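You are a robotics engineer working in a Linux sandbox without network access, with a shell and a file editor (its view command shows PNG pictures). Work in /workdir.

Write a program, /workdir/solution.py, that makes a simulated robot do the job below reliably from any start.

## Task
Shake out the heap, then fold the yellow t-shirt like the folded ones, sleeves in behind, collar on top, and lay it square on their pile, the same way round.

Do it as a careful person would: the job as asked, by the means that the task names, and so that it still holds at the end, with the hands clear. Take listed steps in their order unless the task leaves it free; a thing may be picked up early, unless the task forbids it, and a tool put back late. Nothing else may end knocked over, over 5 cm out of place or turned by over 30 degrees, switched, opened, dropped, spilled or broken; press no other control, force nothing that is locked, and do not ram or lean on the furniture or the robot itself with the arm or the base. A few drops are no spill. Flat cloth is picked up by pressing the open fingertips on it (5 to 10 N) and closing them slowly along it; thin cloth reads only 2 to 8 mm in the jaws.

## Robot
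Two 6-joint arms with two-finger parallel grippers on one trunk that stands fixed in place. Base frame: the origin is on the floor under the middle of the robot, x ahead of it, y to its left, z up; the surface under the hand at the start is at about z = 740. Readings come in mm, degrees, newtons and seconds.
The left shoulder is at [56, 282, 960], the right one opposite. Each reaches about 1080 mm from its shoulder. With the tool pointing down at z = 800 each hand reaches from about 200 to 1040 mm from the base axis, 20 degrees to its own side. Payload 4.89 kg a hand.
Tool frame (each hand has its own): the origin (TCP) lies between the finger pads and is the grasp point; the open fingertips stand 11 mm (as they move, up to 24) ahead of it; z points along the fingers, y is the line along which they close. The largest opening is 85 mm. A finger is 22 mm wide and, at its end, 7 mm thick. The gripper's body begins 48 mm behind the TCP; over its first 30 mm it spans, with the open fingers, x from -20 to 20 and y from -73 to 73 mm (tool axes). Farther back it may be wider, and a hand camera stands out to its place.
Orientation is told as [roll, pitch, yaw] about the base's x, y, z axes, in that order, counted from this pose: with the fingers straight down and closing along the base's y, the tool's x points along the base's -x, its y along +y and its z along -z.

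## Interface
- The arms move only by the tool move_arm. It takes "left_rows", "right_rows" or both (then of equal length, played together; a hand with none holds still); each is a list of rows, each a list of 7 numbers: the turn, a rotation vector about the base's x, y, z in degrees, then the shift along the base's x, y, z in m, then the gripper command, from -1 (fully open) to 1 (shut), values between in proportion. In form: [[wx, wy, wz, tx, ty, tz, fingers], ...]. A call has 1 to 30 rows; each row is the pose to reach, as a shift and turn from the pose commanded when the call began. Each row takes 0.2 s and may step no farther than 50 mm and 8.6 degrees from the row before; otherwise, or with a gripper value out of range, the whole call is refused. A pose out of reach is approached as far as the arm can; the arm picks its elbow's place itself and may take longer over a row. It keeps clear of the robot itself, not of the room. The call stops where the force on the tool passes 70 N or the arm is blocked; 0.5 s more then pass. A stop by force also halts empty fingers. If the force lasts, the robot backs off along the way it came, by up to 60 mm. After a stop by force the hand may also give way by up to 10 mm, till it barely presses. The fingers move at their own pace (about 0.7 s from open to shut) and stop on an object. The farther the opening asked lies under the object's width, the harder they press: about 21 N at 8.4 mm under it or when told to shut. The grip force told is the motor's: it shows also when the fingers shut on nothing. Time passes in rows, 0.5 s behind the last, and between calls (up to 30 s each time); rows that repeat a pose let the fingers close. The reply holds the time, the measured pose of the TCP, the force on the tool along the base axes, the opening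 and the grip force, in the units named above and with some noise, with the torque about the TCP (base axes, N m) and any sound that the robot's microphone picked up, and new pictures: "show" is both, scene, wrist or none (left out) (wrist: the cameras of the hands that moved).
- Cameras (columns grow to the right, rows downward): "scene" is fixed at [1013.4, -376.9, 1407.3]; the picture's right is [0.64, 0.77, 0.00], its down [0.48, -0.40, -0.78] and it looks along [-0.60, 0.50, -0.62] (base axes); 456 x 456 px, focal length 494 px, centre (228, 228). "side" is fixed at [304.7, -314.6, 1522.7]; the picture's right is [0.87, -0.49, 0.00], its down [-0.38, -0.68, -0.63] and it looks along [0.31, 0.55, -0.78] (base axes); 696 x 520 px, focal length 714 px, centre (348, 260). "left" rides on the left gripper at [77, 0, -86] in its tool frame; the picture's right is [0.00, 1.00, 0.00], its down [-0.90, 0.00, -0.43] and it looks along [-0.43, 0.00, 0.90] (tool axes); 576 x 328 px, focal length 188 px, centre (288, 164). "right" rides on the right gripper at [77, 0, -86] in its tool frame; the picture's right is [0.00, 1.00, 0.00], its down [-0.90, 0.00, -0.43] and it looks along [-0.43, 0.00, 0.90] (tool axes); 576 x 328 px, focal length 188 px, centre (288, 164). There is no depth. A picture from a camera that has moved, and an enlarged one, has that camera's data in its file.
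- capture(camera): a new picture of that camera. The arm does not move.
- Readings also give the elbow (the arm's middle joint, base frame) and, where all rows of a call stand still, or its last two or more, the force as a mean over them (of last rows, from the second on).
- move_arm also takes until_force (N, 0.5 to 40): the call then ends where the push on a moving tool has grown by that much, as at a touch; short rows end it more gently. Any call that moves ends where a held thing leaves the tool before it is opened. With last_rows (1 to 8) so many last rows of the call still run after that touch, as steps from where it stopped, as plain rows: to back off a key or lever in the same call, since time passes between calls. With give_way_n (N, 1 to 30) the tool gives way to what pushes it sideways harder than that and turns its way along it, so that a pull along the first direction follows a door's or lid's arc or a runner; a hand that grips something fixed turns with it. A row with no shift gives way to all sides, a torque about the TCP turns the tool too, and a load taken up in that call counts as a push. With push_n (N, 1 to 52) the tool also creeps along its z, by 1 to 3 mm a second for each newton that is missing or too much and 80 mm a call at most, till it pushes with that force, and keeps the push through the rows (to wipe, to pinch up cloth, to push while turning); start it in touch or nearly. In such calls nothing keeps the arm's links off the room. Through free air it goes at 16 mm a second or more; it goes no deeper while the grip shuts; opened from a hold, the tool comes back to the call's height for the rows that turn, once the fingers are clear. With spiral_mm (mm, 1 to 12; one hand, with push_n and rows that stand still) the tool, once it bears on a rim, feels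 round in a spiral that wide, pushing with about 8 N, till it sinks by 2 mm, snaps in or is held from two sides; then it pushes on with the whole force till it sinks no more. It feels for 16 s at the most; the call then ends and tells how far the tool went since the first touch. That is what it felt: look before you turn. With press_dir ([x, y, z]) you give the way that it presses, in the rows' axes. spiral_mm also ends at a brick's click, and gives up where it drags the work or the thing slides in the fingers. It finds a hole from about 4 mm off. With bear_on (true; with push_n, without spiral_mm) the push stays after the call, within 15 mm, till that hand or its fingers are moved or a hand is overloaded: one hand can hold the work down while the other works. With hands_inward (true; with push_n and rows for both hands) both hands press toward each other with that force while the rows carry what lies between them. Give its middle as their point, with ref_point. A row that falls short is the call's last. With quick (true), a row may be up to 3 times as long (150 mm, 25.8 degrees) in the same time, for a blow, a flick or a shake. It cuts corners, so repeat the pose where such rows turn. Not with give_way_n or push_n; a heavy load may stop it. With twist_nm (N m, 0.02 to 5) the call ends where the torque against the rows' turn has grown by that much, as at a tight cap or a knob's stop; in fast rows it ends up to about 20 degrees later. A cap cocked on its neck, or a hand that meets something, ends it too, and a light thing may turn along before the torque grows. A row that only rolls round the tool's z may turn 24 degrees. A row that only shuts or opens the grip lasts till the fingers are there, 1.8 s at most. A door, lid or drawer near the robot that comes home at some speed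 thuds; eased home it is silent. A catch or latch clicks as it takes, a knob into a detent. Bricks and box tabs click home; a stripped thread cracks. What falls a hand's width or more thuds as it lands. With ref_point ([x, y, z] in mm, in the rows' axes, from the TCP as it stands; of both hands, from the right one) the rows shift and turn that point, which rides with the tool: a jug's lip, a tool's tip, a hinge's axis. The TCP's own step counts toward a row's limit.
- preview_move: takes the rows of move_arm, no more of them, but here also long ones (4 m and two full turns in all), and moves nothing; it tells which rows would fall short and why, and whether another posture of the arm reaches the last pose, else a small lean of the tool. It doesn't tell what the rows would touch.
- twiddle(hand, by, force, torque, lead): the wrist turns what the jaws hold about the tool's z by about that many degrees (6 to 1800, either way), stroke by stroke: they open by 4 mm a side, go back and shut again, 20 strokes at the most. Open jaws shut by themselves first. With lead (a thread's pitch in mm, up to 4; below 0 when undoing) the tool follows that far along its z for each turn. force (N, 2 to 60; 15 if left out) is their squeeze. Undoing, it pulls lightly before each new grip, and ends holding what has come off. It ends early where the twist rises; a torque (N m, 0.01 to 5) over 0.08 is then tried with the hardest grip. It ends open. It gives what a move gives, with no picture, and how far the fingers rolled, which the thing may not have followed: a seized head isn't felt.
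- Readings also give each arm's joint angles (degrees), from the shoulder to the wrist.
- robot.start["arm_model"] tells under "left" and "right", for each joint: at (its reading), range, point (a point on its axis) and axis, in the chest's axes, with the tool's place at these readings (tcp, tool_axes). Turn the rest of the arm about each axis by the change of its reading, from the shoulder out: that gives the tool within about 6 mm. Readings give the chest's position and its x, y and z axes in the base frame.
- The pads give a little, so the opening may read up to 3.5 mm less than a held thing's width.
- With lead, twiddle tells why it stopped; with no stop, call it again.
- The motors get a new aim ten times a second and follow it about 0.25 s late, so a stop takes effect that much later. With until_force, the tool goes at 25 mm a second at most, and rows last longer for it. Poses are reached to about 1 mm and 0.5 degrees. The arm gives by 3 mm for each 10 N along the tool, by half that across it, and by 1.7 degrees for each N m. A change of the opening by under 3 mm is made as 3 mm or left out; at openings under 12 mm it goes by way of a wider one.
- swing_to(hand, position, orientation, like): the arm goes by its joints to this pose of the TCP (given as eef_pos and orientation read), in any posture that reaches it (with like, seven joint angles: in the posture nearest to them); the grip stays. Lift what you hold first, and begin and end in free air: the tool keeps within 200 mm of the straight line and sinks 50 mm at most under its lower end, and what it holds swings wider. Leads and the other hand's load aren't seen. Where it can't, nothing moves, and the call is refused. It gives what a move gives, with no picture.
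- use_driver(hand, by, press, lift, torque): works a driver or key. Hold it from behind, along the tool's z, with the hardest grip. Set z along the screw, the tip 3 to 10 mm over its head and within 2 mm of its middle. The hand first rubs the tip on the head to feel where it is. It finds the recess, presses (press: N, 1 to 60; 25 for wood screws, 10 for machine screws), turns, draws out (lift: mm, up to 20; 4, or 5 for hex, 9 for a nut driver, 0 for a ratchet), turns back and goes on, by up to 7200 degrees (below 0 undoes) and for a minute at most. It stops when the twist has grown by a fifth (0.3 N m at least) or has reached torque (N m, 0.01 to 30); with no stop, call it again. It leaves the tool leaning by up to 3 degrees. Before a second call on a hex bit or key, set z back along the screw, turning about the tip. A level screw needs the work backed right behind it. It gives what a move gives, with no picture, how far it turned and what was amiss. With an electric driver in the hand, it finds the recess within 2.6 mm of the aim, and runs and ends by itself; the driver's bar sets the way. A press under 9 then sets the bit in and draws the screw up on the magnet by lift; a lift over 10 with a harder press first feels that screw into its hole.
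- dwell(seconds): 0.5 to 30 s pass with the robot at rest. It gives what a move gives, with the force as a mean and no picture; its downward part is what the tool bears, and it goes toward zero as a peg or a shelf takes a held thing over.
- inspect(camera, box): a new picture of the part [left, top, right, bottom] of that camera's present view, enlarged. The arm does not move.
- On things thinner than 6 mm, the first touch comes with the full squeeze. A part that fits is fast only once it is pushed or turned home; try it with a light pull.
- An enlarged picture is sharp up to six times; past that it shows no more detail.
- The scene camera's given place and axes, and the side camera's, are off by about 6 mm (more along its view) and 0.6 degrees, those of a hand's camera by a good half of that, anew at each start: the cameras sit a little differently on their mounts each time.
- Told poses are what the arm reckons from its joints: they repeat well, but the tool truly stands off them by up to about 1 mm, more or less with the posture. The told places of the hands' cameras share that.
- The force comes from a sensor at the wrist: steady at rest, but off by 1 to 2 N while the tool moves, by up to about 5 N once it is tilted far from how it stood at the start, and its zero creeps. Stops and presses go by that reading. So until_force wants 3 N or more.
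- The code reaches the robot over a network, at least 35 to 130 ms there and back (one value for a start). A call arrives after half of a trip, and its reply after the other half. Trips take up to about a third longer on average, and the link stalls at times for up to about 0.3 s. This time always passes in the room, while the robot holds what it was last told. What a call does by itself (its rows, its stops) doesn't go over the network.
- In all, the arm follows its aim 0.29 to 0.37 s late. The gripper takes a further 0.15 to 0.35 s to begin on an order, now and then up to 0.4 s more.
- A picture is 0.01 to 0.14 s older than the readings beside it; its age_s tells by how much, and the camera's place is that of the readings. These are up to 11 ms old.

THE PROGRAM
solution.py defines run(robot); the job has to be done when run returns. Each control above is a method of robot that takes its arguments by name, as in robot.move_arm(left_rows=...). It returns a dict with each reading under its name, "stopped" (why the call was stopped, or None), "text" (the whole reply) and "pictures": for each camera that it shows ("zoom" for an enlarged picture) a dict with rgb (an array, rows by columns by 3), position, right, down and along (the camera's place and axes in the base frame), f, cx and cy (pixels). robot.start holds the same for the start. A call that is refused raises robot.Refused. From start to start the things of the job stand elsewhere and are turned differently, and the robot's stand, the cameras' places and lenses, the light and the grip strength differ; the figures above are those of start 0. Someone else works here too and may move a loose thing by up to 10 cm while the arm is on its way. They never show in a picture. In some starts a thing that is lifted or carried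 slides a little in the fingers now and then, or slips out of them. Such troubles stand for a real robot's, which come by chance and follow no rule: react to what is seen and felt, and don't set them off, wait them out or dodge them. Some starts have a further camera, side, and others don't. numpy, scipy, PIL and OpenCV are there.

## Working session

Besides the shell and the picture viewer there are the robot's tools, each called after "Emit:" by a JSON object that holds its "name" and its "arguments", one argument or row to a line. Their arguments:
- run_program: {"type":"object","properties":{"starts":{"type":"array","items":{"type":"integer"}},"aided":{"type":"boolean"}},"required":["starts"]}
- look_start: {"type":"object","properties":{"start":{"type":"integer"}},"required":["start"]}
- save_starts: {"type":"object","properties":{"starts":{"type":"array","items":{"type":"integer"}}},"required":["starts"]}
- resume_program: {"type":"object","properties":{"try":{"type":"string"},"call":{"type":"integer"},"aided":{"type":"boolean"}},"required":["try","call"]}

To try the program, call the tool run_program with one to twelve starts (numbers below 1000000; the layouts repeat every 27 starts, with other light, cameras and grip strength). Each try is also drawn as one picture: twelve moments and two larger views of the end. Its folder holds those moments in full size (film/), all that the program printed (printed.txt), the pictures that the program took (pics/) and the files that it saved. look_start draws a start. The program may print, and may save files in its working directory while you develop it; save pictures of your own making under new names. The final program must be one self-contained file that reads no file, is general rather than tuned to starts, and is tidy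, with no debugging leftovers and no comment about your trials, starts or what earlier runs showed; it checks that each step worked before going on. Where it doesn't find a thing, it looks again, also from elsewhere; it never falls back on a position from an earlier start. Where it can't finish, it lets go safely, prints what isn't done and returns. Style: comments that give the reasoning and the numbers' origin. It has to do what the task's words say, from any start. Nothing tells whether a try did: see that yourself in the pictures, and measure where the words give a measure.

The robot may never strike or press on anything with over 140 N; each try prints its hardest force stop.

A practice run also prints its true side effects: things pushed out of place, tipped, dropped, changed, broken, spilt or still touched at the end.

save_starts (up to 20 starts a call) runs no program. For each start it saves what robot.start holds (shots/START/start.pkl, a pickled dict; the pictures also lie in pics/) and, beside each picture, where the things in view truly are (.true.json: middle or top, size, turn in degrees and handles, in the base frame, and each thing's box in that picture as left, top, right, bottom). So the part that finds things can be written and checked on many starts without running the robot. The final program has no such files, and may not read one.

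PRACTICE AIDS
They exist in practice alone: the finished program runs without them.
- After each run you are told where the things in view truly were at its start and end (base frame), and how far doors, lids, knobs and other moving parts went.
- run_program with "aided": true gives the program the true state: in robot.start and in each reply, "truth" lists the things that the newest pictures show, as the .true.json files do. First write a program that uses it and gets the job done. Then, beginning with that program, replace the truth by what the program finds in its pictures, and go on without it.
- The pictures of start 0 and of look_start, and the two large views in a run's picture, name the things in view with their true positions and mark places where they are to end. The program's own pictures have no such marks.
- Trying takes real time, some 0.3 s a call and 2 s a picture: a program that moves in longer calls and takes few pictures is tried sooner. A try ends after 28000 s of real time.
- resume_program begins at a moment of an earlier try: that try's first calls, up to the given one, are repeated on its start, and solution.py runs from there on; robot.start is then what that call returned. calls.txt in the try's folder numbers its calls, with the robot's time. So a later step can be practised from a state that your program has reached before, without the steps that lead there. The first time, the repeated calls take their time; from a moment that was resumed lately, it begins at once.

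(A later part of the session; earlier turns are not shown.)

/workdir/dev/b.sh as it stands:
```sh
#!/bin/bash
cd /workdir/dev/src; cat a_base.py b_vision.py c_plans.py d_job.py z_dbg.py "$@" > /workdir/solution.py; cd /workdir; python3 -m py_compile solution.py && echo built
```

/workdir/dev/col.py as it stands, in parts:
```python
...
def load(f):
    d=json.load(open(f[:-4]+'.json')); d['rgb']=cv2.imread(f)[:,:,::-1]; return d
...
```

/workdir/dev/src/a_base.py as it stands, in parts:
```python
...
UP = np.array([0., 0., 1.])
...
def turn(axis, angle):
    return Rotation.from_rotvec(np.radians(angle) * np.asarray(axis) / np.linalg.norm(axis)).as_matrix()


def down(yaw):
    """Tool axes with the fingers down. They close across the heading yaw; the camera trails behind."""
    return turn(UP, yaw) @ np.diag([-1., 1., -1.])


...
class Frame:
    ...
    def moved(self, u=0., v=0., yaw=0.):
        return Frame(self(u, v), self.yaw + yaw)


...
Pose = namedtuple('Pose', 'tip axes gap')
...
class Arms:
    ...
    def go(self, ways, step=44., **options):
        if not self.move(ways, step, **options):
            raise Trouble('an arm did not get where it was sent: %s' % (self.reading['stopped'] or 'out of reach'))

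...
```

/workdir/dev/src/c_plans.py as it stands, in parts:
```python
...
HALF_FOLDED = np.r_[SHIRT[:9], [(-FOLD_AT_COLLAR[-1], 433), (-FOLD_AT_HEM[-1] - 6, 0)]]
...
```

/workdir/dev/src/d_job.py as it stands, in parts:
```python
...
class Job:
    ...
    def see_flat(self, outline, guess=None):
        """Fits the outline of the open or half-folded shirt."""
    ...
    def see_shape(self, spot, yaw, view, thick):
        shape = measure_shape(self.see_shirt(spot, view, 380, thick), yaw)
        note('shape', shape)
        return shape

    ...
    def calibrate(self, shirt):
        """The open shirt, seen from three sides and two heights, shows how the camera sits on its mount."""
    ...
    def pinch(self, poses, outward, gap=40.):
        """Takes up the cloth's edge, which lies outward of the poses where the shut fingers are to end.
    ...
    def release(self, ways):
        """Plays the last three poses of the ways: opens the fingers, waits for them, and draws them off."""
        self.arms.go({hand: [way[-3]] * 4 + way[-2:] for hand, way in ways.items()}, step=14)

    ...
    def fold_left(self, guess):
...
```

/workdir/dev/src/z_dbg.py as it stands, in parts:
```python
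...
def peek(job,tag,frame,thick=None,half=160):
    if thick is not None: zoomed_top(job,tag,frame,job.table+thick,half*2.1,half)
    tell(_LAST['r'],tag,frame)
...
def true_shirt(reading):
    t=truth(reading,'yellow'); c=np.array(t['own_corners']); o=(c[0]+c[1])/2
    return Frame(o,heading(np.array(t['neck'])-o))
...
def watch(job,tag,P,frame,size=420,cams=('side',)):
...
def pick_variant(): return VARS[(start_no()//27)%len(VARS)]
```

Emit:
{"name": "resume_program", "arguments": {
  "try": "runs/024_start18",
  "call": 76,
  "aided": true
}}

```text
start 18: the program ran to its end; ended at 178 s after 15 calls; force stops 0; side effects: none; picture: runs/026_start18/film.png
truly, at the start (base frame, mm): yellow t-shirt middle [620.0, -117.0, 742.0], its own corners (two of the hem, then the upper outer ends) [[561.0, -396.0, 742.0], [336.0, -150.0, 742.0], [535.0, 146.0, 743.0], [874.0, -227.0, 743.0]], the middle of its top edge [770.0, 19.0, 742.0], 100% lying open; folded green t-shirt middle [876.0, -505.0, 771.0], turned -35.0 degrees; folded blue t-shirt middle [886.0, -495.0, 750.0], turned -38.0 degrees
truly, at the end (base frame, mm): yellow t-shirt middle [884.0, -503.0, 796.0], its own corners (two of the hem, then the upper outer ends) [[888.0, -426.0, 794.0], [958.0, -461.0, 787.0], [877.0, -443.0, 800.0], [957.0, -488.0, 792.0]], the middle of its top edge [962.0, -402.0, 773.0], 28% lying open; folded green t-shirt middle [884.0, -493.0, 771.0], turned -36.0 degrees; folded blue t-shirt middle [892.0, -484.0, 750.0], turned -36.0 degrees
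```

```bash
cd /workdir; grep -v "^  File\|^    " runs/026_start18/log.txt | sed -E 's/hem .*neck/neck/; s/top [0-9.]+ box.*\] pile/pile/' | cut -c1-120 | tail -18
```

```text
  [   3r 168.1s] n=6 ok=True  | r tip [ 624.6 -240.9  747.2] miss 1.0 F [0.7 0.5 0.7] g 84.7/0.0 sf -366
  [   7r 169.6s] n=4 ok=True  | r tip [ 655.  -273.4  746.5] miss 0.9 F [-0.5  0.3  0.4] g 85.3/0.2 sf -354
tip [-91.9  22.1]
   W push neck [12, 117, 773] pile [ 5.8 -3.4] -2.0 blue [7.  9.3] -2.0
  [  13r 170.9s] n=2 ok=True  | r tip [ 670.4 -288.8  747.2] miss 0.9 F [-0.8  0.8  0.3] g 85.3/0.1 sf -345
tip [-70.6  17.6]
   W push neck [36, 112, 773] pile [24.9 -8.9] -3.0 blue [27.   4.4] -3.0
  [  23r 172.8s] n=5 ok=True  | r tip [ 716.  -337.2  747.3] miss 0.5 F [-0.8  0.4  0. ] g 85.3/0.2 sf -311
tip [-5.9  1.8]
   W push neck [102, 101, 773] pile [ 90.2 -17.7] -3.0 blue [92.  -5.8] -3.0
  [  33r 174.7s] n=5 ok=True  | r tip [ 761.9 -385.1  746.9] miss 0.5 F [-0.5  1.5  1. ] g 85.3/0.0 sf -272
tip [ 58.6 -13.3]
   W push neck [168, 91, 773] pile [154.4 -28.5] -3.0 blue [155.7 -15.7] -3.0
  [  43r 176.6s] n=5 ok=True  | r tip [ 807.9 -433.5  746.9] miss 0.5 F [-0.3  0.3  1.1] g 85.3/0.3 sf -229
tip [123.6 -28.9]
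   W push neck [236, 81, 773] pile [219.8 -37.3] -3.0 blue [221.6 -25.4] -3.0
  [  45r 178.0s] n=3 ok=True  | r tip [ 786.9 -411.2  749.6] miss 0.7 F [ 0.5 -0.4  0. ] g 84.7/0.1 sf -236
   W back neck [236, 81, 773] pile [219.8 -37.3] -3.0 blue [221.6 -25.4] -3.0
```

View /workdir/dev/o.png

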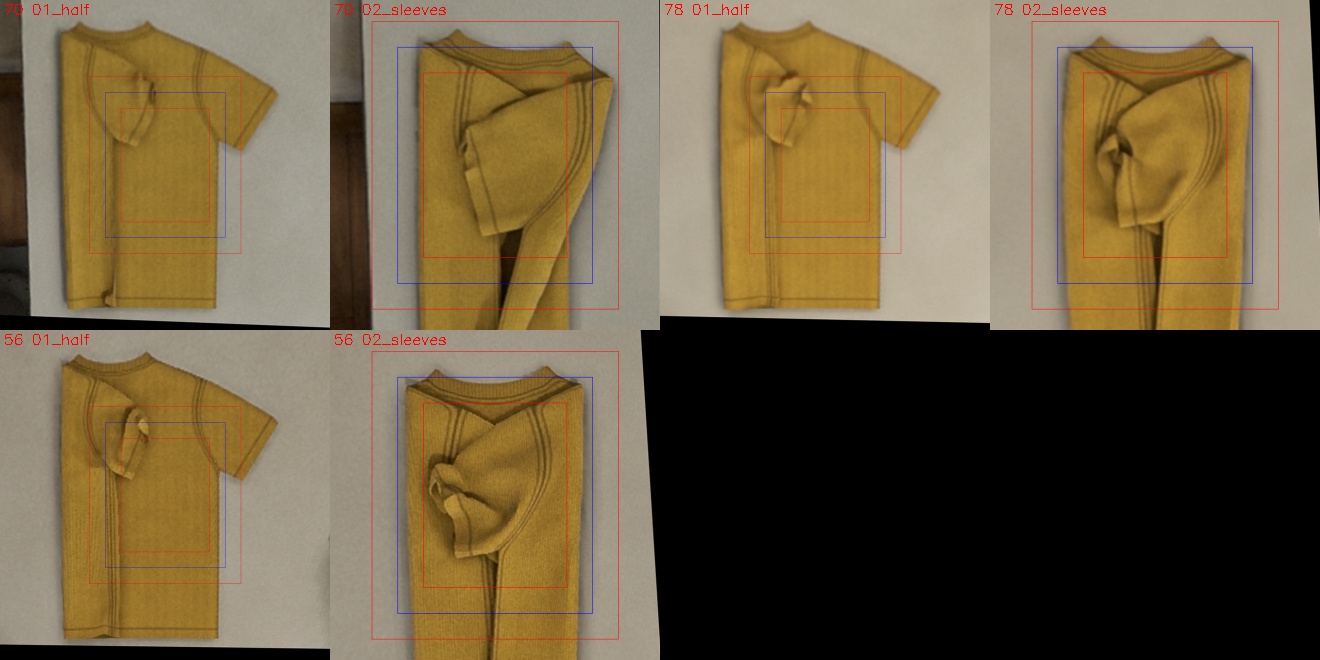

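```bash
cd /workdir; for d in runs/024_* runs/023_*; do echo "${d##*start} $(grep 'W sleeves' $d/log.txt | cut -c14- | sed 's/ pile.*//')"; done; ls runs/024_start70/film
```

```text
104 hem [2, -311, 759] [-13, -313, 753] slv [42, 11, 760] [-45, 22, 764] neck [-7, 108, 742] top 766.0 box [-74, -322] [78, -320] [85, 103] [-86, 104]
18 hem [7, -312, 758] [-9, -317, 759] slv [41, 20, 757] [-47, 23, 769] neck [1, 113, 742] top 769.0 box [-78, -318] [79, -317] [82, 110] [-80, 110]
25 hem [7, -316, 757] [-10, -312, 754] slv [42, 12, 761] [-34, 10, 763] neck [3, 109, 742] top 774.0 box [-79, 108] [-84, -318] [76, -323] [85, 105]
35 hem [-7, -312, 762] [-16, -315, 751] slv [48, 15, 760] [-49, 17, 770] neck [7, 115, 742] top 770.0 box [-72, -316] [74, -316] [80, 117] [-74, 111]
41 
42 hem [-9, -315, 763] [-10, -310, 749] slv [51, 15, 758] [-51, 21, 772] neck [9, 113, 742] top 772.0 box [-72, -316] [72, -318] [82, 113] [-72, 110]
56 hem [-4, -310, 757] [2, -314, 752] slv [42, 11, 764] [-51, 17, 768] neck [-3, 108, 742] top 772.0 box [-83, 102] [-77, -319] [71, -319] [83, 103]
6 hem [8, -312, 758] [-8, -316, 759] slv [50, 14, 760] [-58, 21, 767] neck [-1, 112, 742] top 767.0 box [-80, -318] [78, -318] [86, 104] [-83, 108]
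70 hem [-15, -312, 765] [1, -305, 751] slv [66, 29, 759] [-22, 28, 759] neck [17, 112, 742] top 784.0 box [-65, -312] [69, -315] [114, 83] [-66, 115]
78 hem [-12, -310, 761] [-4, -314, 750] slv [36, 9, 761] [-33, 23, 763] neck [-1, 108, 742] top 770.0 box [-76, -319] [74, -318] [91, 100] [-80, 105]
90 hem [3, -308, 749] [-17, -317, 751] slv [31, 15, 761] [-48, 23, 761] neck [-8, 110, 742] top 767.0 box [-79, -320] [76, -317] [85, 105] [-85, 106]
93 hem [1, -313, 757] [-10, -318, 752] slv [39, 10, 760] [-52, 22, 764] neck [-2, 110, 742] top 768.0 box [-81, -320] [74, -320] [84, 104] [-73, 110]
0 hem [7, -312, 758] [-8, -316, 759] slv [47, 13, 762] [-45, 23, 771] neck [1, 113, 742] top 771.0 box [-80, 109] [-79, -317] [78, -318] [82, 110]
12 hem [3, -312, 758] [-14, -309, 756] slv [45, 19, 756] [-45, 25, 767] neck [5, 113, 742] top 771.0 box [-83, 104] [-73, -318] [81, -318] [86, 110]
14 hem [4, -312, 758] [-11, -316, 757] slv [43, 18, 761] [-38, 25, 764] neck [-1, 113, 742] top 773.0 box [-81, 110] [-80, -318] [77, -318] [89, 105]
15 hem [11, -315, 752] [-12, -317, 757] slv [40, 14, 761] [-41, 22, 773] neck [2, 111, 742] top 775.0 box [-80, 109] [-83, -317] [75, -319] [84, 108]
18 hem [8, -312, 758] [-9, -316, 758] slv [47, 19, 760] [-40, 21, 767] neck [-1, 113, 742] top 767.0 box [-79, -318] [80, -317] [88, 106] [-82, 110]
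2 hem [11, -312, 752] [-9, -318, 758] slv [36, 19, 761] [-49, 26, 759] neck [-7, 112, 742] top 768.0 box [-78, 111] [-78, -320] [78, -316] [84, 106]
20 hem [7, -312, 760] [-12, -314, 751] slv [38, 10, 761] [-54, 21, 767] neck [0, 113, 742] top 768.0 box [-79, -318] [82, -315] [82, 111] [-82, 109]
24 hem [7, -312, 758] [-14, -315, 757] slv [50, 11, 760] [-45, 26, 759] neck [-1, 112, 742] top 766.0 box [-82, 110] [-80, -319] [76, -318] [90, 103]
25 hem [8, -315, 754] [-15, -316, 757] slv [42, 9, 760] [-48, 22, 762] neck [2, 110, 742] top 765.0 box [-80, 108] [-82, -320] [72, -322] [84, 106]
4 hem [8, -315, 754] [-11, -316, 759] slv [47, 12, 762] [-45, 20, 772] neck [1, 112, 742] top 772.0 box [-81, 110] [-83, -318] [73, -320] [82, 107]
6 
9 hem [7, -311, 758] [-9, -313, 759] slv [58, 21, 757] [-41, 19, 767] neck [4, 114, 742] top 767.0 box [-79, -315] [77, -318] [86, 110] [-78, 112]
00_0s.png
01_12s.png
02_31s.png
03_43s.png
04_56s.png
05_69s.png
06_89s.png
07_106s.png
08_118s.png
09_134s.png
10_158s.png
11_170s.png
```

```bash
cd /workdir; cat > dev/src/t8.py <<'E'
B=dict(rise=0.95,su=218,sv=328,dv=0,hem=74,col=86,extra=22,roll=40)
VARS=[dict(B,**v) for v in [dict(rise=.7),dict(),dict(rise=1.1),dict(rise=1.2),dict(rise=.7,su=205,sv=345),dict(su=205,sv=345),dict(rise=1.1,su=205,sv=345),
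  dict(hem=60,col=88),dict(hem=60,col=88,rise=1.1),dict(dv=15),dict(dv=-15),dict(rise=.7,dv=15)]]
def side_fold(shirt,side,table):
    V=pick_variant(); W={}
    for hand,(u,v,end,dv,r) in {'right':(138.,25.,2*V['hem']-130,0,0.95),'left':(V['su'],V['sv'],2*V['col']-V['su']+V['extra'],V['dv'],V['rise'])}.items():
        half=(u-end)/2; a,b=shirt(side*u,v,table+3),shirt(side*end,v+dv,table+15); ax=down(shirt.yaw)
        w=[Pose(a+(b-a)*(1-np.cos(t))/2+r*half*np.sin(t)*UP,turn(shirt.v,-side*V['roll']*t/np.pi)@ax,0.) for t in np.linspace(0,np.pi,17)]
        l=w[-1]._replace(gap=23.); away=-30*side*shirt.u+18*UP
        W[hand]=w+[l._replace(tip=l.tip+by) for by in (0.,away,1.3*away+45*UP)]
    return W
def main(robot):
    self=Job(robot); shirt=true_shirt(robot.start); arms=self.arms
    self.calibrate(shirt)
    shirt=self.fold_left(shirt)
    shirt=self.see_flat(HALF_FOLDED,shirt).frame
    ways=side_fold(shirt,1,740.)
    self.pinch({h:w[0] for h,w in ways.items()},shirt.u)
    for a,b in ((1,7),(7,10),(10,13),(13,17)):
        arms.go({h:w[a:b] for h,w in ways.items()}); watch(self,'arc',shirt(90,340,790),shirt,300,('scene',))
    self.release(ways)
    strip=self.see_shape(shirt(0,225),shirt.yaw,shirt.yaw+90,6); peek(self,'sleeves',shirt.moved(v=320),5)
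E
dev/b.sh t8.py; python3 -c "
import json
for n in range(27):
    d=json.load(open(f'/workdir/shots/{n}/pics/000_scene.json')); print(n,d['position'],end='; ')"; python3 -c "print([26+27*k for k in range(12)])"
```

```text
built
0 [1013.4, -376.9, 1407.3]; 1 [996.0, -247.5, 1466.4]; 2 [958.5, -327.1, 1394.4]; 3 [992.4, -467.7, 1489.2]; 4 [871.4, -448.4, 1424.4]; 5 [934.6, -615.4, 1770.5]; 6 [1010.6, -471.3, 1378.9]; 7 [286.9, -638.7, 1320.9]; 8 [1158.1, -66.7, 1447.4]; 9 [1034.7, -791.2, 1729.6]; 10 [106.5, -504.4, 1282.0]; 11 [952.4, -380.2, 1425.8]; 12 [1067.6, -313.9, 1322.2]; 13 [919.6, -326.4, 1503.7]; 14 [259.7, 456.2, 1269.0]; 15 [980.3, -547.5, 1387.0]; 16 [1161.1, -348.7, 1425.6]; 17 [1317.4, -669.5, 1553.8]; 18 [1030.6, -461.4, 1432.3]; 19 [959.2, -306.8, 1531.5]; 20 [1010.2, -248.0, 1479.8]; 21 [955.5, -526.1, 1262.7]; 22 [941.5, -294.4, 1498.0]; 23 [1135.1, -387.1, 1280.5]; 24 [1068.8, -260.3, 1298.4]; 25 [73.6, -509.7, 1765.1]; 26 [1171.6, -368.3, 1334.0]; [26, 53, 80, 107, 134, 161, 188, 215, 242, 269, 296, 323]
```

Emit:
{"name": "run_program", "arguments": {
  "starts": [26,53,80,107,134,161,188,215,242,269,296,323],
  "aided": true
}}

```text
start 26: the program ran to its end; ended at 60 s after 37 calls; force stops 0; side effects: none; picture: runs/027_start26/film.png
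truly, at the start (base frame, mm): yellow t-shirt middle [588.0, 11.0, 742.0], its own corners (two of the hem, then the upper outer ends) [[549.0, -272.0, 742.0], [307.0, -43.0, 742.0], [484.0, 268.0, 743.0], [850.0, -80.0, 743.0]], the middle of its top edge [727.0, 158.0, 742.0], 100% lying open; folded green t-shirt middle [786.0, -349.0, 771.0], turned -42.0 degrees; folded blue t-shirt middle [799.0, -344.0, 750.0], turned -44.0 degrees
truly, at the end (base frame, mm): yellow t-shirt middle [560.0, 31.0, 747.0], its own corners (two of the hem, then the upper outer ends) [[420.0, -145.0, 750.0], [400.0, -130.0, 759.0], [651.0, 90.0, 759.0], [606.0, 133.0, 768.0]], the middle of its top edge [696.0, 177.0, 742.0], 50% lying open

start 53: the program ran to its end; ended at 59 s after 37 calls; force stops 0; side effects: none; picture: runs/027_start53/film.png
truly, at the start (base frame, mm): yellow t-shirt middle [588.0, 11.0, 742.0], its own corners (two of the hem, then the upper outer ends) [[549.0, -272.0, 742.0], [307.0, -43.0, 742.0], [484.0, 268.0, 743.0], [850.0, -80.0, 743.0]], the middle of its top edge [727.0, 158.0, 742.0], 100% lying open; folded green t-shirt middle [786.0, -349.0, 771.0], turned -42.0 degrees; folded blue t-shirt middle [799.0, -344.0, 750.0], turned -44.0 degrees
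truly, at the end (base frame, mm): yellow t-shirt middle [563.0, 30.0, 747.0], its own corners (two of the hem, then the upper outer ends) [[411.0, -132.0, 751.0], [395.0, -127.0, 760.0], [655.0, 76.0, 763.0], [610.0, 141.0, 767.0]], the middle of its top edge [699.0, 177.0, 742.0], 49% lying open

start 80: the program ran to its end; ended at 62 s after 37 calls; force stops 0; side effects: none; picture: runs/027_start80/film.png
truly, at the start (base frame, mm): yellow t-shirt middle [588.0, 11.0, 742.0], its own corners (two of the hem, then the upper outer ends) [[549.0, -272.0, 742.0], [307.0, -43.0, 742.0], [484.0, 268.0, 743.0], [850.0, -80.0, 743.0]], the middle of its top edge [727.0, 158.0, 742.0], 100% lying open; folded green t-shirt middle [786.0, -349.0, 771.0], turned -42.0 degrees; folded blue t-shirt middle [799.0, -344.0, 750.0], turned -44.0 degrees
truly, at the end (base frame, mm): yellow t-shirt middle [566.0, 30.0, 748.0], its own corners (two of the hem, then the upper outer ends) [[417.0, -137.0, 765.0], [398.0, -126.0, 758.0], [656.0, 105.0, 761.0], [604.0, 147.0, 777.0]], the middle of its top edge [703.0, 178.0, 742.0], 45% lying open

start 107: the program ran to its end; ended at 59 s after 37 calls; force stops 0; side effects: none; picture: runs/027_start107/film.png
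truly, at the start (base frame, mm): yellow t-shirt middle [588.0, 11.0, 742.0], its own corners (two of the hem, then the upper outer ends) [[549.0, -272.0, 742.0], [307.0, -43.0, 742.0], [484.0, 268.0, 743.0], [850.0, -80.0, 743.0]], the middle of its top edge [727.0, 158.0, 742.0], 100% lying open; folded green t-shirt middle [786.0, -349.0, 771.0], turned -42.0 degrees; folded blue t-shirt middle [799.0, -344.0, 750.0], turned -44.0 degrees
truly, at the end (base frame, mm): yellow t-shirt middle [566.0, 26.0, 748.0], its own corners (two of the hem, then the upper outer ends) [[410.0, -138.0, 758.0], [395.0, -124.0, 757.0], [656.0, 87.0, 767.0], [599.0, 145.0, 769.0]], the middle of its top edge [704.0, 173.0, 742.0], 46% lying open

start 134: the program ran to its end; ended at 58 s after 37 calls; force stops 0; side effects: none; picture: runs/027_start134/film.png
truly, at the start (base frame, mm): yellow t-shirt middle [588.0, 11.0, 742.0], its own corners (two of the hem, then the upper outer ends) [[549.0, -272.0, 742.0], [307.0, -43.0, 742.0], [484.0, 268.0, 743.0], [850.0, -80.0, 743.0]], the middle of its top edge [727.0, 158.0, 742.0], 100% lying open; folded green t-shirt middle [786.0, -349.0, 771.0], turned -42.0 degrees; folded blue t-shirt middle [799.0, -344.0, 750.0], turned -44.0 degrees
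truly, at the end (base frame, mm): yellow t-shirt middle [564.0, 25.0, 747.0], its own corners (two of the hem, then the upper outer ends) [[423.0, -149.0, 763.0], [404.0, -134.0, 759.0], [648.0, 112.0, 752.0], [606.0, 146.0, 759.0]], the middle of its top edge [703.0, 170.0, 742.0], 50% lying open

start 161: the program ran to its end; ended at 59 s after 37 calls; force stops 0; side effects: none; picture: runs/027_start161/film.png
truly, at the start (base frame, mm): yellow t-shirt middle [588.0, 11.0, 742.0], its own corners (two of the hem, then the upper outer ends) [[549.0, -272.0, 742.0], [307.0, -43.0, 742.0], [484.0, 268.0, 743.0], [850.0, -80.0, 743.0]], the middle of its top edge [727.0, 158.0, 742.0], 100% lying open; folded green t-shirt middle [786.0, -349.0, 771.0], turned -42.0 degrees; folded blue t-shirt middle [799.0, -344.0, 750.0], turned -44.0 degrees
truly, at the end (base frame, mm): yellow t-shirt middle [568.0, 25.0, 748.0], its own corners (two of the hem, then the upper outer ends) [[423.0, -150.0, 764.0], [404.0, -136.0, 758.0], [654.0, 116.0, 751.0], [620.0, 123.0, 771.0]], the middle of its top edge [707.0, 170.0, 742.0], 48% lying open

start 188: the program ran to its end; ended at 48 s after 22 calls; force stops 0; side effects: none; picture: runs/027_start188/film.png
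truly, at the start (base frame, mm): yellow t-shirt middle [588.0, 11.0, 742.0], its own corners (two of the hem, then the upper outer ends) [[549.0, -272.0, 742.0], [307.0, -43.0, 742.0], [484.0, 268.0, 743.0], [850.0, -80.0, 743.0]], the middle of its top edge [727.0, 158.0, 742.0], 100% lying open; folded green t-shirt middle [786.0, -349.0, 771.0], turned -42.0 degrees; folded blue t-shirt middle [799.0, -344.0, 750.0], turned -44.0 degrees
truly, at the end (base frame, mm): yellow t-shirt middle [598.0, -3.0, 745.0], its own corners (two of the hem, then the upper outer ends) [[527.0, -254.0, 742.0], [413.0, -144.0, 759.0], [655.0, 104.0, 770.0], [818.0, -55.0, 742.0]], the middle of its top edge [711.0, 167.0, 742.0], 73% lying open; folded green t-shirt middle [786.0, -349.0, 771.0], turned -42.0 degrees; folded blue t-shirt middle [799.0, -344.0, 750.0], turned -44.0 degrees
EXC Miss('the fingers do not hold the cloth')

start 215: the program ran to its end; ended at 49 s after 22 calls; force stops 0; side effects: none; picture: runs/027_start215/film.png
truly, at the start (base frame, mm): yellow t-shirt middle [588.0, 11.0, 742.0], its own corners (two of the hem, then the upper outer ends) [[549.0, -272.0, 742.0], [307.0, -43.0, 742.0], [484.0, 268.0, 743.0], [850.0, -80.0, 743.0]], the middle of its top edge [727.0, 158.0, 742.0], 100% lying open; folded green t-shirt middle [786.0, -349.0, 771.0], turned -42.0 degrees; folded blue t-shirt middle [799.0, -344.0, 750.0], turned -44.0 degrees
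truly, at the end (base frame, mm): yellow t-shirt middle [600.0, -4.0, 745.0], its own corners (two of the hem, then the upper outer ends) [[541.0, -257.0, 742.0], [430.0, -157.0, 759.0], [692.0, 52.0, 764.0], [821.0, -49.0, 745.0]], the middle of its top edge [703.0, 174.0, 742.0], 73% lying open; folded green t-shirt middle [786.0, -349.0, 771.0], turned -42.0 degrees; folded blue t-shirt middle [799.0, -344.0, 750.0], turned -44.0 degrees
EXC Miss('the fingers do not hold the cloth')

start 242: the program ran to its end; ended at 50 s after 22 calls; force stops 0; side effects: none; picture: runs/027_start242/film.png
truly, at the start (base frame, mm): yellow t-shirt middle [588.0, 11.0, 742.0], its own corners (two of the hem, then the upper outer ends) [[549.0, -272.0, 742.0], [307.0, -43.0, 742.0], [484.0, 268.0, 743.0], [850.0, -80.0, 743.0]], the middle of its top edge [727.0, 158.0, 742.0], 100% lying open; folded green t-shirt middle [786.0, -349.0, 771.0], turned -42.0 degrees; folded blue t-shirt middle [799.0, -344.0, 750.0], turned -44.0 degrees
truly, at the end (base frame, mm): yellow t-shirt middle [602.0, -2.0, 745.0], its own corners (two of the hem, then the upper outer ends) [[534.0, -252.0, 744.0], [420.0, -146.0, 751.0], [663.0, 75.0, 772.0], [821.0, -50.0, 745.0]], the middle of its top edge [709.0, 173.0, 742.0], 73% lying open; folded green t-shirt middle [786.0, -349.0, 771.0], turned -42.0 degrees; folded blue t-shirt middle [799.0, -344.0, 750.0], turned -44.0 degrees
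EXC Miss('the fingers do not hold the cloth')

start 269: the program ran to its end; ended at 61 s after 37 calls; force stops 0; side effects: none; picture: runs/027_start269/film.png
truly, at the start (base frame, mm): yellow t-shirt middle [588.0, 11.0, 742.0], its own corners (two of the hem, then the upper outer ends) [[549.0, -272.0, 742.0], [307.0, -43.0, 742.0], [484.0, 268.0, 743.0], [850.0, -80.0, 743.0]], the middle of its top edge [727.0, 158.0, 742.0], 100% lying open; folded green t-shirt middle [786.0, -349.0, 771.0], turned -42.0 degrees; folded blue t-shirt middle [799.0, -344.0, 750.0], turned -44.0 degrees
truly, at the end (base frame, mm): yellow t-shirt middle [560.0, 34.0, 748.0], its own corners (two of the hem, then the upper outer ends) [[407.0, -130.0, 751.0], [391.0, -118.0, 760.0], [661.0, 93.0, 767.0], [608.0, 161.0, 762.0]], the middle of its top edge [695.0, 179.0, 742.0], 48% lying open

start 296: the program ran to its end; ended at 60 s after 37 calls; force stops 0; side effects: none; picture: runs/027_start296/film.png
truly, at the start (base frame, mm): yellow t-shirt middle [588.0, 11.0, 742.0], its own corners (two of the hem, then the upper outer ends) [[549.0, -272.0, 742.0], [307.0, -43.0, 742.0], [484.0, 268.0, 743.0], [850.0, -80.0, 743.0]], the middle of its top edge [727.0, 158.0, 742.0], 100% lying open; folded green t-shirt middle [786.0, -349.0, 771.0], turned -42.0 degrees; folded blue t-shirt middle [799.0, -344.0, 750.0], turned -44.0 degrees
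truly, at the end (base frame, mm): yellow t-shirt middle [563.0, 26.0, 748.0], its own corners (two of the hem, then the upper outer ends) [[419.0, -143.0, 757.0], [401.0, -132.0, 758.0], [664.0, 60.0, 759.0], [594.0, 125.0, 771.0]], the middle of its top edge [699.0, 175.0, 742.0], 49% lying open

start 323: the program ran to its end; ended at 59 s after 37 calls; force stops 0; side effects: none; picture: runs/027_start323/film.png
truly, at the start (base frame, mm): yellow t-shirt middle [588.0, 11.0, 742.0], its own corners (two of the hem, then the upper outer ends) [[549.0, -272.0, 742.0], [307.0, -43.0, 742.0], [484.0, 268.0, 743.0], [850.0, -80.0, 743.0]], the middle of its top edge [727.0, 158.0, 742.0], 100% lying open; folded green t-shirt middle [786.0, -349.0, 771.0], turned -42.0 degrees; folded blue t-shirt middle [799.0, -344.0, 750.0], turned -44.0 degrees
truly, at the end (base frame, mm): yellow t-shirt middle [558.0, 35.0, 747.0], its own corners (two of the hem, then the upper outer ends) [[411.0, -136.0, 757.0], [399.0, -127.0, 759.0], [659.0, 96.0, 762.0], [614.0, 156.0, 757.0]], the middle of its top edge [690.0, 183.0, 742.0], 50% lying open
```

```bash
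cd /workdir; ls; ls dev dev/src; cat dev/b.sh; wc -l dev/src/*; cat dev/src/a_base.py
```

```text
__pycache__
dev
pics
runs
shots
solution.py
start0
dev:
a.png
b.png
b.sh
chk.py
chk2.py
col.py
col2.py
e1.py
e2.py
e3.py
e4.py
e5.py
e6.py
e7.py
km.py
lay.py
lib0.py
m.py
o.png
og.py
reach.py
sheet.py
sheet0.png
sheet1.png
sheet2.png
sheet23.png
sheet3.png
sm.sh
src
tv.py
tv2.py
tv3.py
tv4.py
tv5.py
tv6.py
vis.py

dev/src:
a_base.py
b_vision.py
c_job.py
c_job_old.py
c_plans.py
d_job.py
t1.py
t2.py
t3.py
t4.py
t5.py
t6.py
t7.py
t8.py
v.py
z_dbg.py
#!/bin/bash
cd /workdir/dev/src; cat a_base.py b_vision.py c_plans.py d_job.py z_dbg.py "$@" > /workdir/solution.py; cd /workdir; python3 -m py_compile solution.py && echo built
  216 dev/src/a_base.py
  212 dev/src/b_vision.py
  260 dev/src/c_job.py
  260 dev/src/c_job_old.py
  110 dev/src/c_plans.py
  305 dev/src/d_job.py
   16 dev/src/t1.py
   14 dev/src/t2.py
   76 dev/src/t3.py
  121 dev/src/t4.py
   52 dev/src/t5.py
   59 dev/src/t6.py
   12 dev/src/t7.py
   22 dev/src/t8.py
    2 dev/src/v.py
  112 dev/src/z_dbg.py
 1849 total
"""Folds the yellow t-shirt and lays it on the pile of folded ones.

Lengths are mm, angles degrees, forces N. Each garment has its own frame: v runs towards its collar,
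u to the right of that.
"""
from collections import namedtuple
from itertools import chain

import cv2
import numpy as np
from scipy.optimize import least_squares
from scipy.spatial import cKDTree
from scipy.spatial.transform import Rotation

UP = np.array([0., 0., 1.])
HANDS = ('left', 'right')
OPEN = 85.              # the jaws' largest opening
TABLE_TOLD = 740.       # the height given for the top; a touch measures it


class Trouble(Exception):
    """A step did not work and cannot be put right."""


class Miss(Trouble):
    """A step did not work, but may after a new look."""


# ---------------------------------------------------------------- geometry

def wrap(angle):
    return (angle + 180.) % 360. - 180.


def turn(axis, angle):
    return Rotation.from_rotvec(np.radians(angle) * np.asarray(axis) / np.linalg.norm(axis)).as_matrix()


def down(yaw):
    """Tool axes with the fingers down. They close across the heading yaw; the camera trails behind."""
    return turn(UP, yaw) @ np.diag([-1., 1., -1.])


def heading(vector):
    return np.degrees(np.arctan2(vector[1], vector[0]))


class Frame:
    """A place on the table, with v along the heading yaw."""

    def __init__(self, origin, yaw):
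        self.origin = np.array([origin[0], origin[1], 0.])
        self.yaw = wrap(yaw)
        self.v = turn(UP, yaw)[:, 0]
        self.u = np.cross(self.v, UP)

    def __call__(self, u, v, z=0.):
        return self.origin + u * self.u + v * self.v + z * UP

    def local(self, points):
        return (np.asarray(points)[..., :2] - self.origin[:2]) @ np.stack([self.u[:2], self.v[:2]], 1)

    def world(self, points):
        return self.origin[:2] + np.asarray(points) @ np.stack([self.u[:2], self.v[:2]])

    def moved(self, u=0., v=0., yaw=0.):
        return Frame(self(u, v), self.yaw + yaw)


# ---------------------------------------------------------------- arms

# tip is the point midway between the fingertips, since it is they that meet the table and the cloth.
Pose = namedtuple('Pose', 'tip axes gap')

# From the arm model: each arm turns about an upright axis here, and its wrist lies 134 mm inboard of it.
ARM_BASE = {'left': np.array([60., 420., 960.]), 'right': np.array([60., -420., 960.])}
WRIST_ASIDE = {'left': -134., 'right': 134.}
ARM_LENGTH = 803.       # upper arm and forearm make 817; the rest keeps the elbow from locking


def overhang(gap):
    """How far the fingertips stand ahead of the TCP: 11 when open, 24 when shut, on links 57 long."""
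    return np.sqrt(57.15 ** 2 - (gap / 2 - 5) ** 2) - 32.9


def tcp(pose):
    return pose.tip - overhang(pose.gap) * pose.axes[:, 2]


def shortfall(hand, pose):
    """By how much the arm is too short for the pose; below zero it reaches."""
    along = pose.axes[:, 2]
    wrist = tcp(pose) - 242. * along - ARM_BASE[hand]       # the last two axes cross 242 behind the TCP
    swing = np.radians(heading(wrist)) - np.arcsin(WRIST_ASIDE[hand] / max(np.hypot(*wrist[:2]), 135.))
    ahead = np.array([np.cos(swing), np.sin(swing), 0.])
    link = np.cross(along, np.cross(UP, ahead))
    forearm_end = wrist - 100. * link / np.linalg.norm(link)    # and the forearm ends 100 from there
    return np.hypot(forearm_end @ ahead, forearm_end[2]) - ARM_LENGTH


def shifted(ways, by):
    return {hand: [pose._replace(tip=pose.tip + by) for pose in way] for hand, way in ways.items()}


def least_shift(plans, direction, limit):
    """How far the plans, each a way for each hand, have to be shifted so that all of them are within reach."""
    def worst(far):
        return max(shortfall(hand, pose) for ways in plans
                   for hand, way in shifted(ways, far * direction).items() for pose in way)

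    return min(np.arange(0., limit + 1, 5.), key=lambda far: (max(worst(far), 0.), far))


def within_reach(hand, pose):
    """The pose, drawn back towards the arm's base as far as it has to be."""
    inward = Frame(pose.tip, heading(ARM_BASE[hand] - pose.tip)).v
    for _ in range(100):
        if shortfall(hand, pose) <= 0:
            break
        pose = pose._replace(tip=pose.tip + 5 * inward)
    return pose


class Arms:
    """Plays paths of poses as rows, and keeps track of the commanded pose that rows count from."""

    def __init__(self, robot):
        self.robot = robot
        self.reading = robot.start
        self.aim = {}
        for hand in HANDS:
            holding = self.reading[hand + '_finger_force'] > 2
            self.aim[hand] = self.measured(hand, 0. if holding else min(self.gap(hand), OPEN))

    def gap(self, hand):
        return self.reading[hand + '_finger_gap']

    def force(self, hand):
        return np.array(self.reading[hand + '_ft_force'])

    def measured(self, hand, gap=None):
        gap = self.aim[hand].gap if gap is None else gap
        axes = Rotation.from_euler('xyz', self.reading[hand + '_orientation'], degrees=True).as_matrix() @ down(0)
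        return Pose(np.array(self.reading[hand + '_eef_pos']) + overhang(gap) * axes[:, 2], axes, gap)

    def shifted(self, hand, by=0., gap=None):
        aim = self.aim[hand]
        return Pose(aim.tip + by, aim.axes, aim.gap if gap is None else gap)

    def move(self, ways, step=44., **options):
        """Takes the hands through their lists of poses, in step with each other and at most step a row.

        Returns whether they got to the end.
        """
        at = {hand: self.aim[hand] for hand in ways}
        rows = []
        for index in range(max(len(way) for way in ways.values())):
            to = {hand: way[min(index, len(way) - 1)] for hand, way in ways.items()}
            turns = {hand: Rotation.from_matrix(to[hand].axes @ at[hand].axes.T).as_rotvec() for hand in ways}
            count = max(max(np.linalg.norm(to[hand].tip - at[hand].tip) / step,
                            np.linalg.norm(tcp(to[hand]) - tcp(at[hand])) / 47.,
                            np.degrees(np.linalg.norm(turns[hand])) / 8.4, 1.) for hand in ways)
            for part in np.linspace(0, 1, int(np.ceil(count - 1e-6)) + 1)[1:]:
                rows.append({hand: Pose(at[hand].tip + part * (to[hand].tip - at[hand].tip),
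                                        Rotation.from_rotvec(part * turns[hand]).as_matrix() @ at[hand].axes,
                                        at[hand].gap + part * (to[hand].gap - at[hand].gap)) for hand in ways})
            at = to
        return all(self._play(rows[first:first + 30], options) for first in range(0, len(rows), 30))

    def _play(self, rows, options):
        call = {}
        for hand in rows[0]:
            aim = self.aim[hand]
            call[hand + '_rows'] = [
                [*Rotation.from_matrix(row[hand].axes @ aim.axes.T).as_rotvec(degrees=True).tolist(),
                 *((tcp(row[hand]) - tcp(aim)) / 1000).tolist(),
                 float(np.clip(1 - 2 * row[hand].gap / OPEN, -1, 1))] for row in rows]
        self.reading = self.robot.move_arm(**call, **options)
        arrived = not self.reading['stopped']
        for hand, goal in rows[-1].items():
            here = self.measured(hand, goal.gap)
            miss = np.linalg.norm(here.tip - goal.tip)
            if 'push_n' not in options and miss > 8:
                arrived = False
            # After a stop or a push the commanded pose is where the tool got to. High above the table
            # nothing bends the arm, so the reading also clears what error has gathered in the aim.
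            free = here.tip[2] > TABLE_TOLD + 150
            self.aim[hand] = here if free or not arrived or 'push_n' in options else goal
        return arrived

    def go(self, ways, step=44., **options):
        if not self.move(ways, step, **options):
            raise Trouble('an arm did not get where it was sent: %s' % (self.reading['stopped'] or 'out of reach'))

    def travel(self, goals, height):
        """Moves the hands to their goals through free air, at this height or above."""
        ways = {}
        for hand, goal in goals.items():
            aim = self.aim[hand]
            level = max(height, min(aim.tip[2], goal.tip[2]))
            start, end = (np.r_[tip[:2], max(tip[2], level)] for tip in (aim.tip, goal.tip))
            # The last joint has its ends behind the hand, so a wide turn goes by way of the heading ahead.
            yaws = [heading(np.cross(axes[:, 1], UP)) for axes in (aim.axes, goal.axes)]
            halfway = Rotation.from_matrix([aim.axes, goal.axes]).mean().as_matrix()
            if abs(yaws[0] - yaws[1]) > 120:
                halfway = down(np.mean(yaws))
            way = [Pose(start, aim.axes, aim.gap), Pose((start + end) / 2, halfway, goal.gap),
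                   Pose(end, goal.axes, goal.gap)]
            ways[hand] = [within_reach(hand, pose) for pose in way] + [goal]
        self.go(ways)

    def touch(self, hand, depth, force=4.):
        """Lowers the hand by at most depth till it bears on something; returns the fingertips' height."""
        if self.move({hand: [self.shifted(hand, -depth * UP)]}, step=4., until_force=force):
            raise Trouble('the fingers met nothing where a surface was expected')
        return self.aim[hand].tip[2]
```

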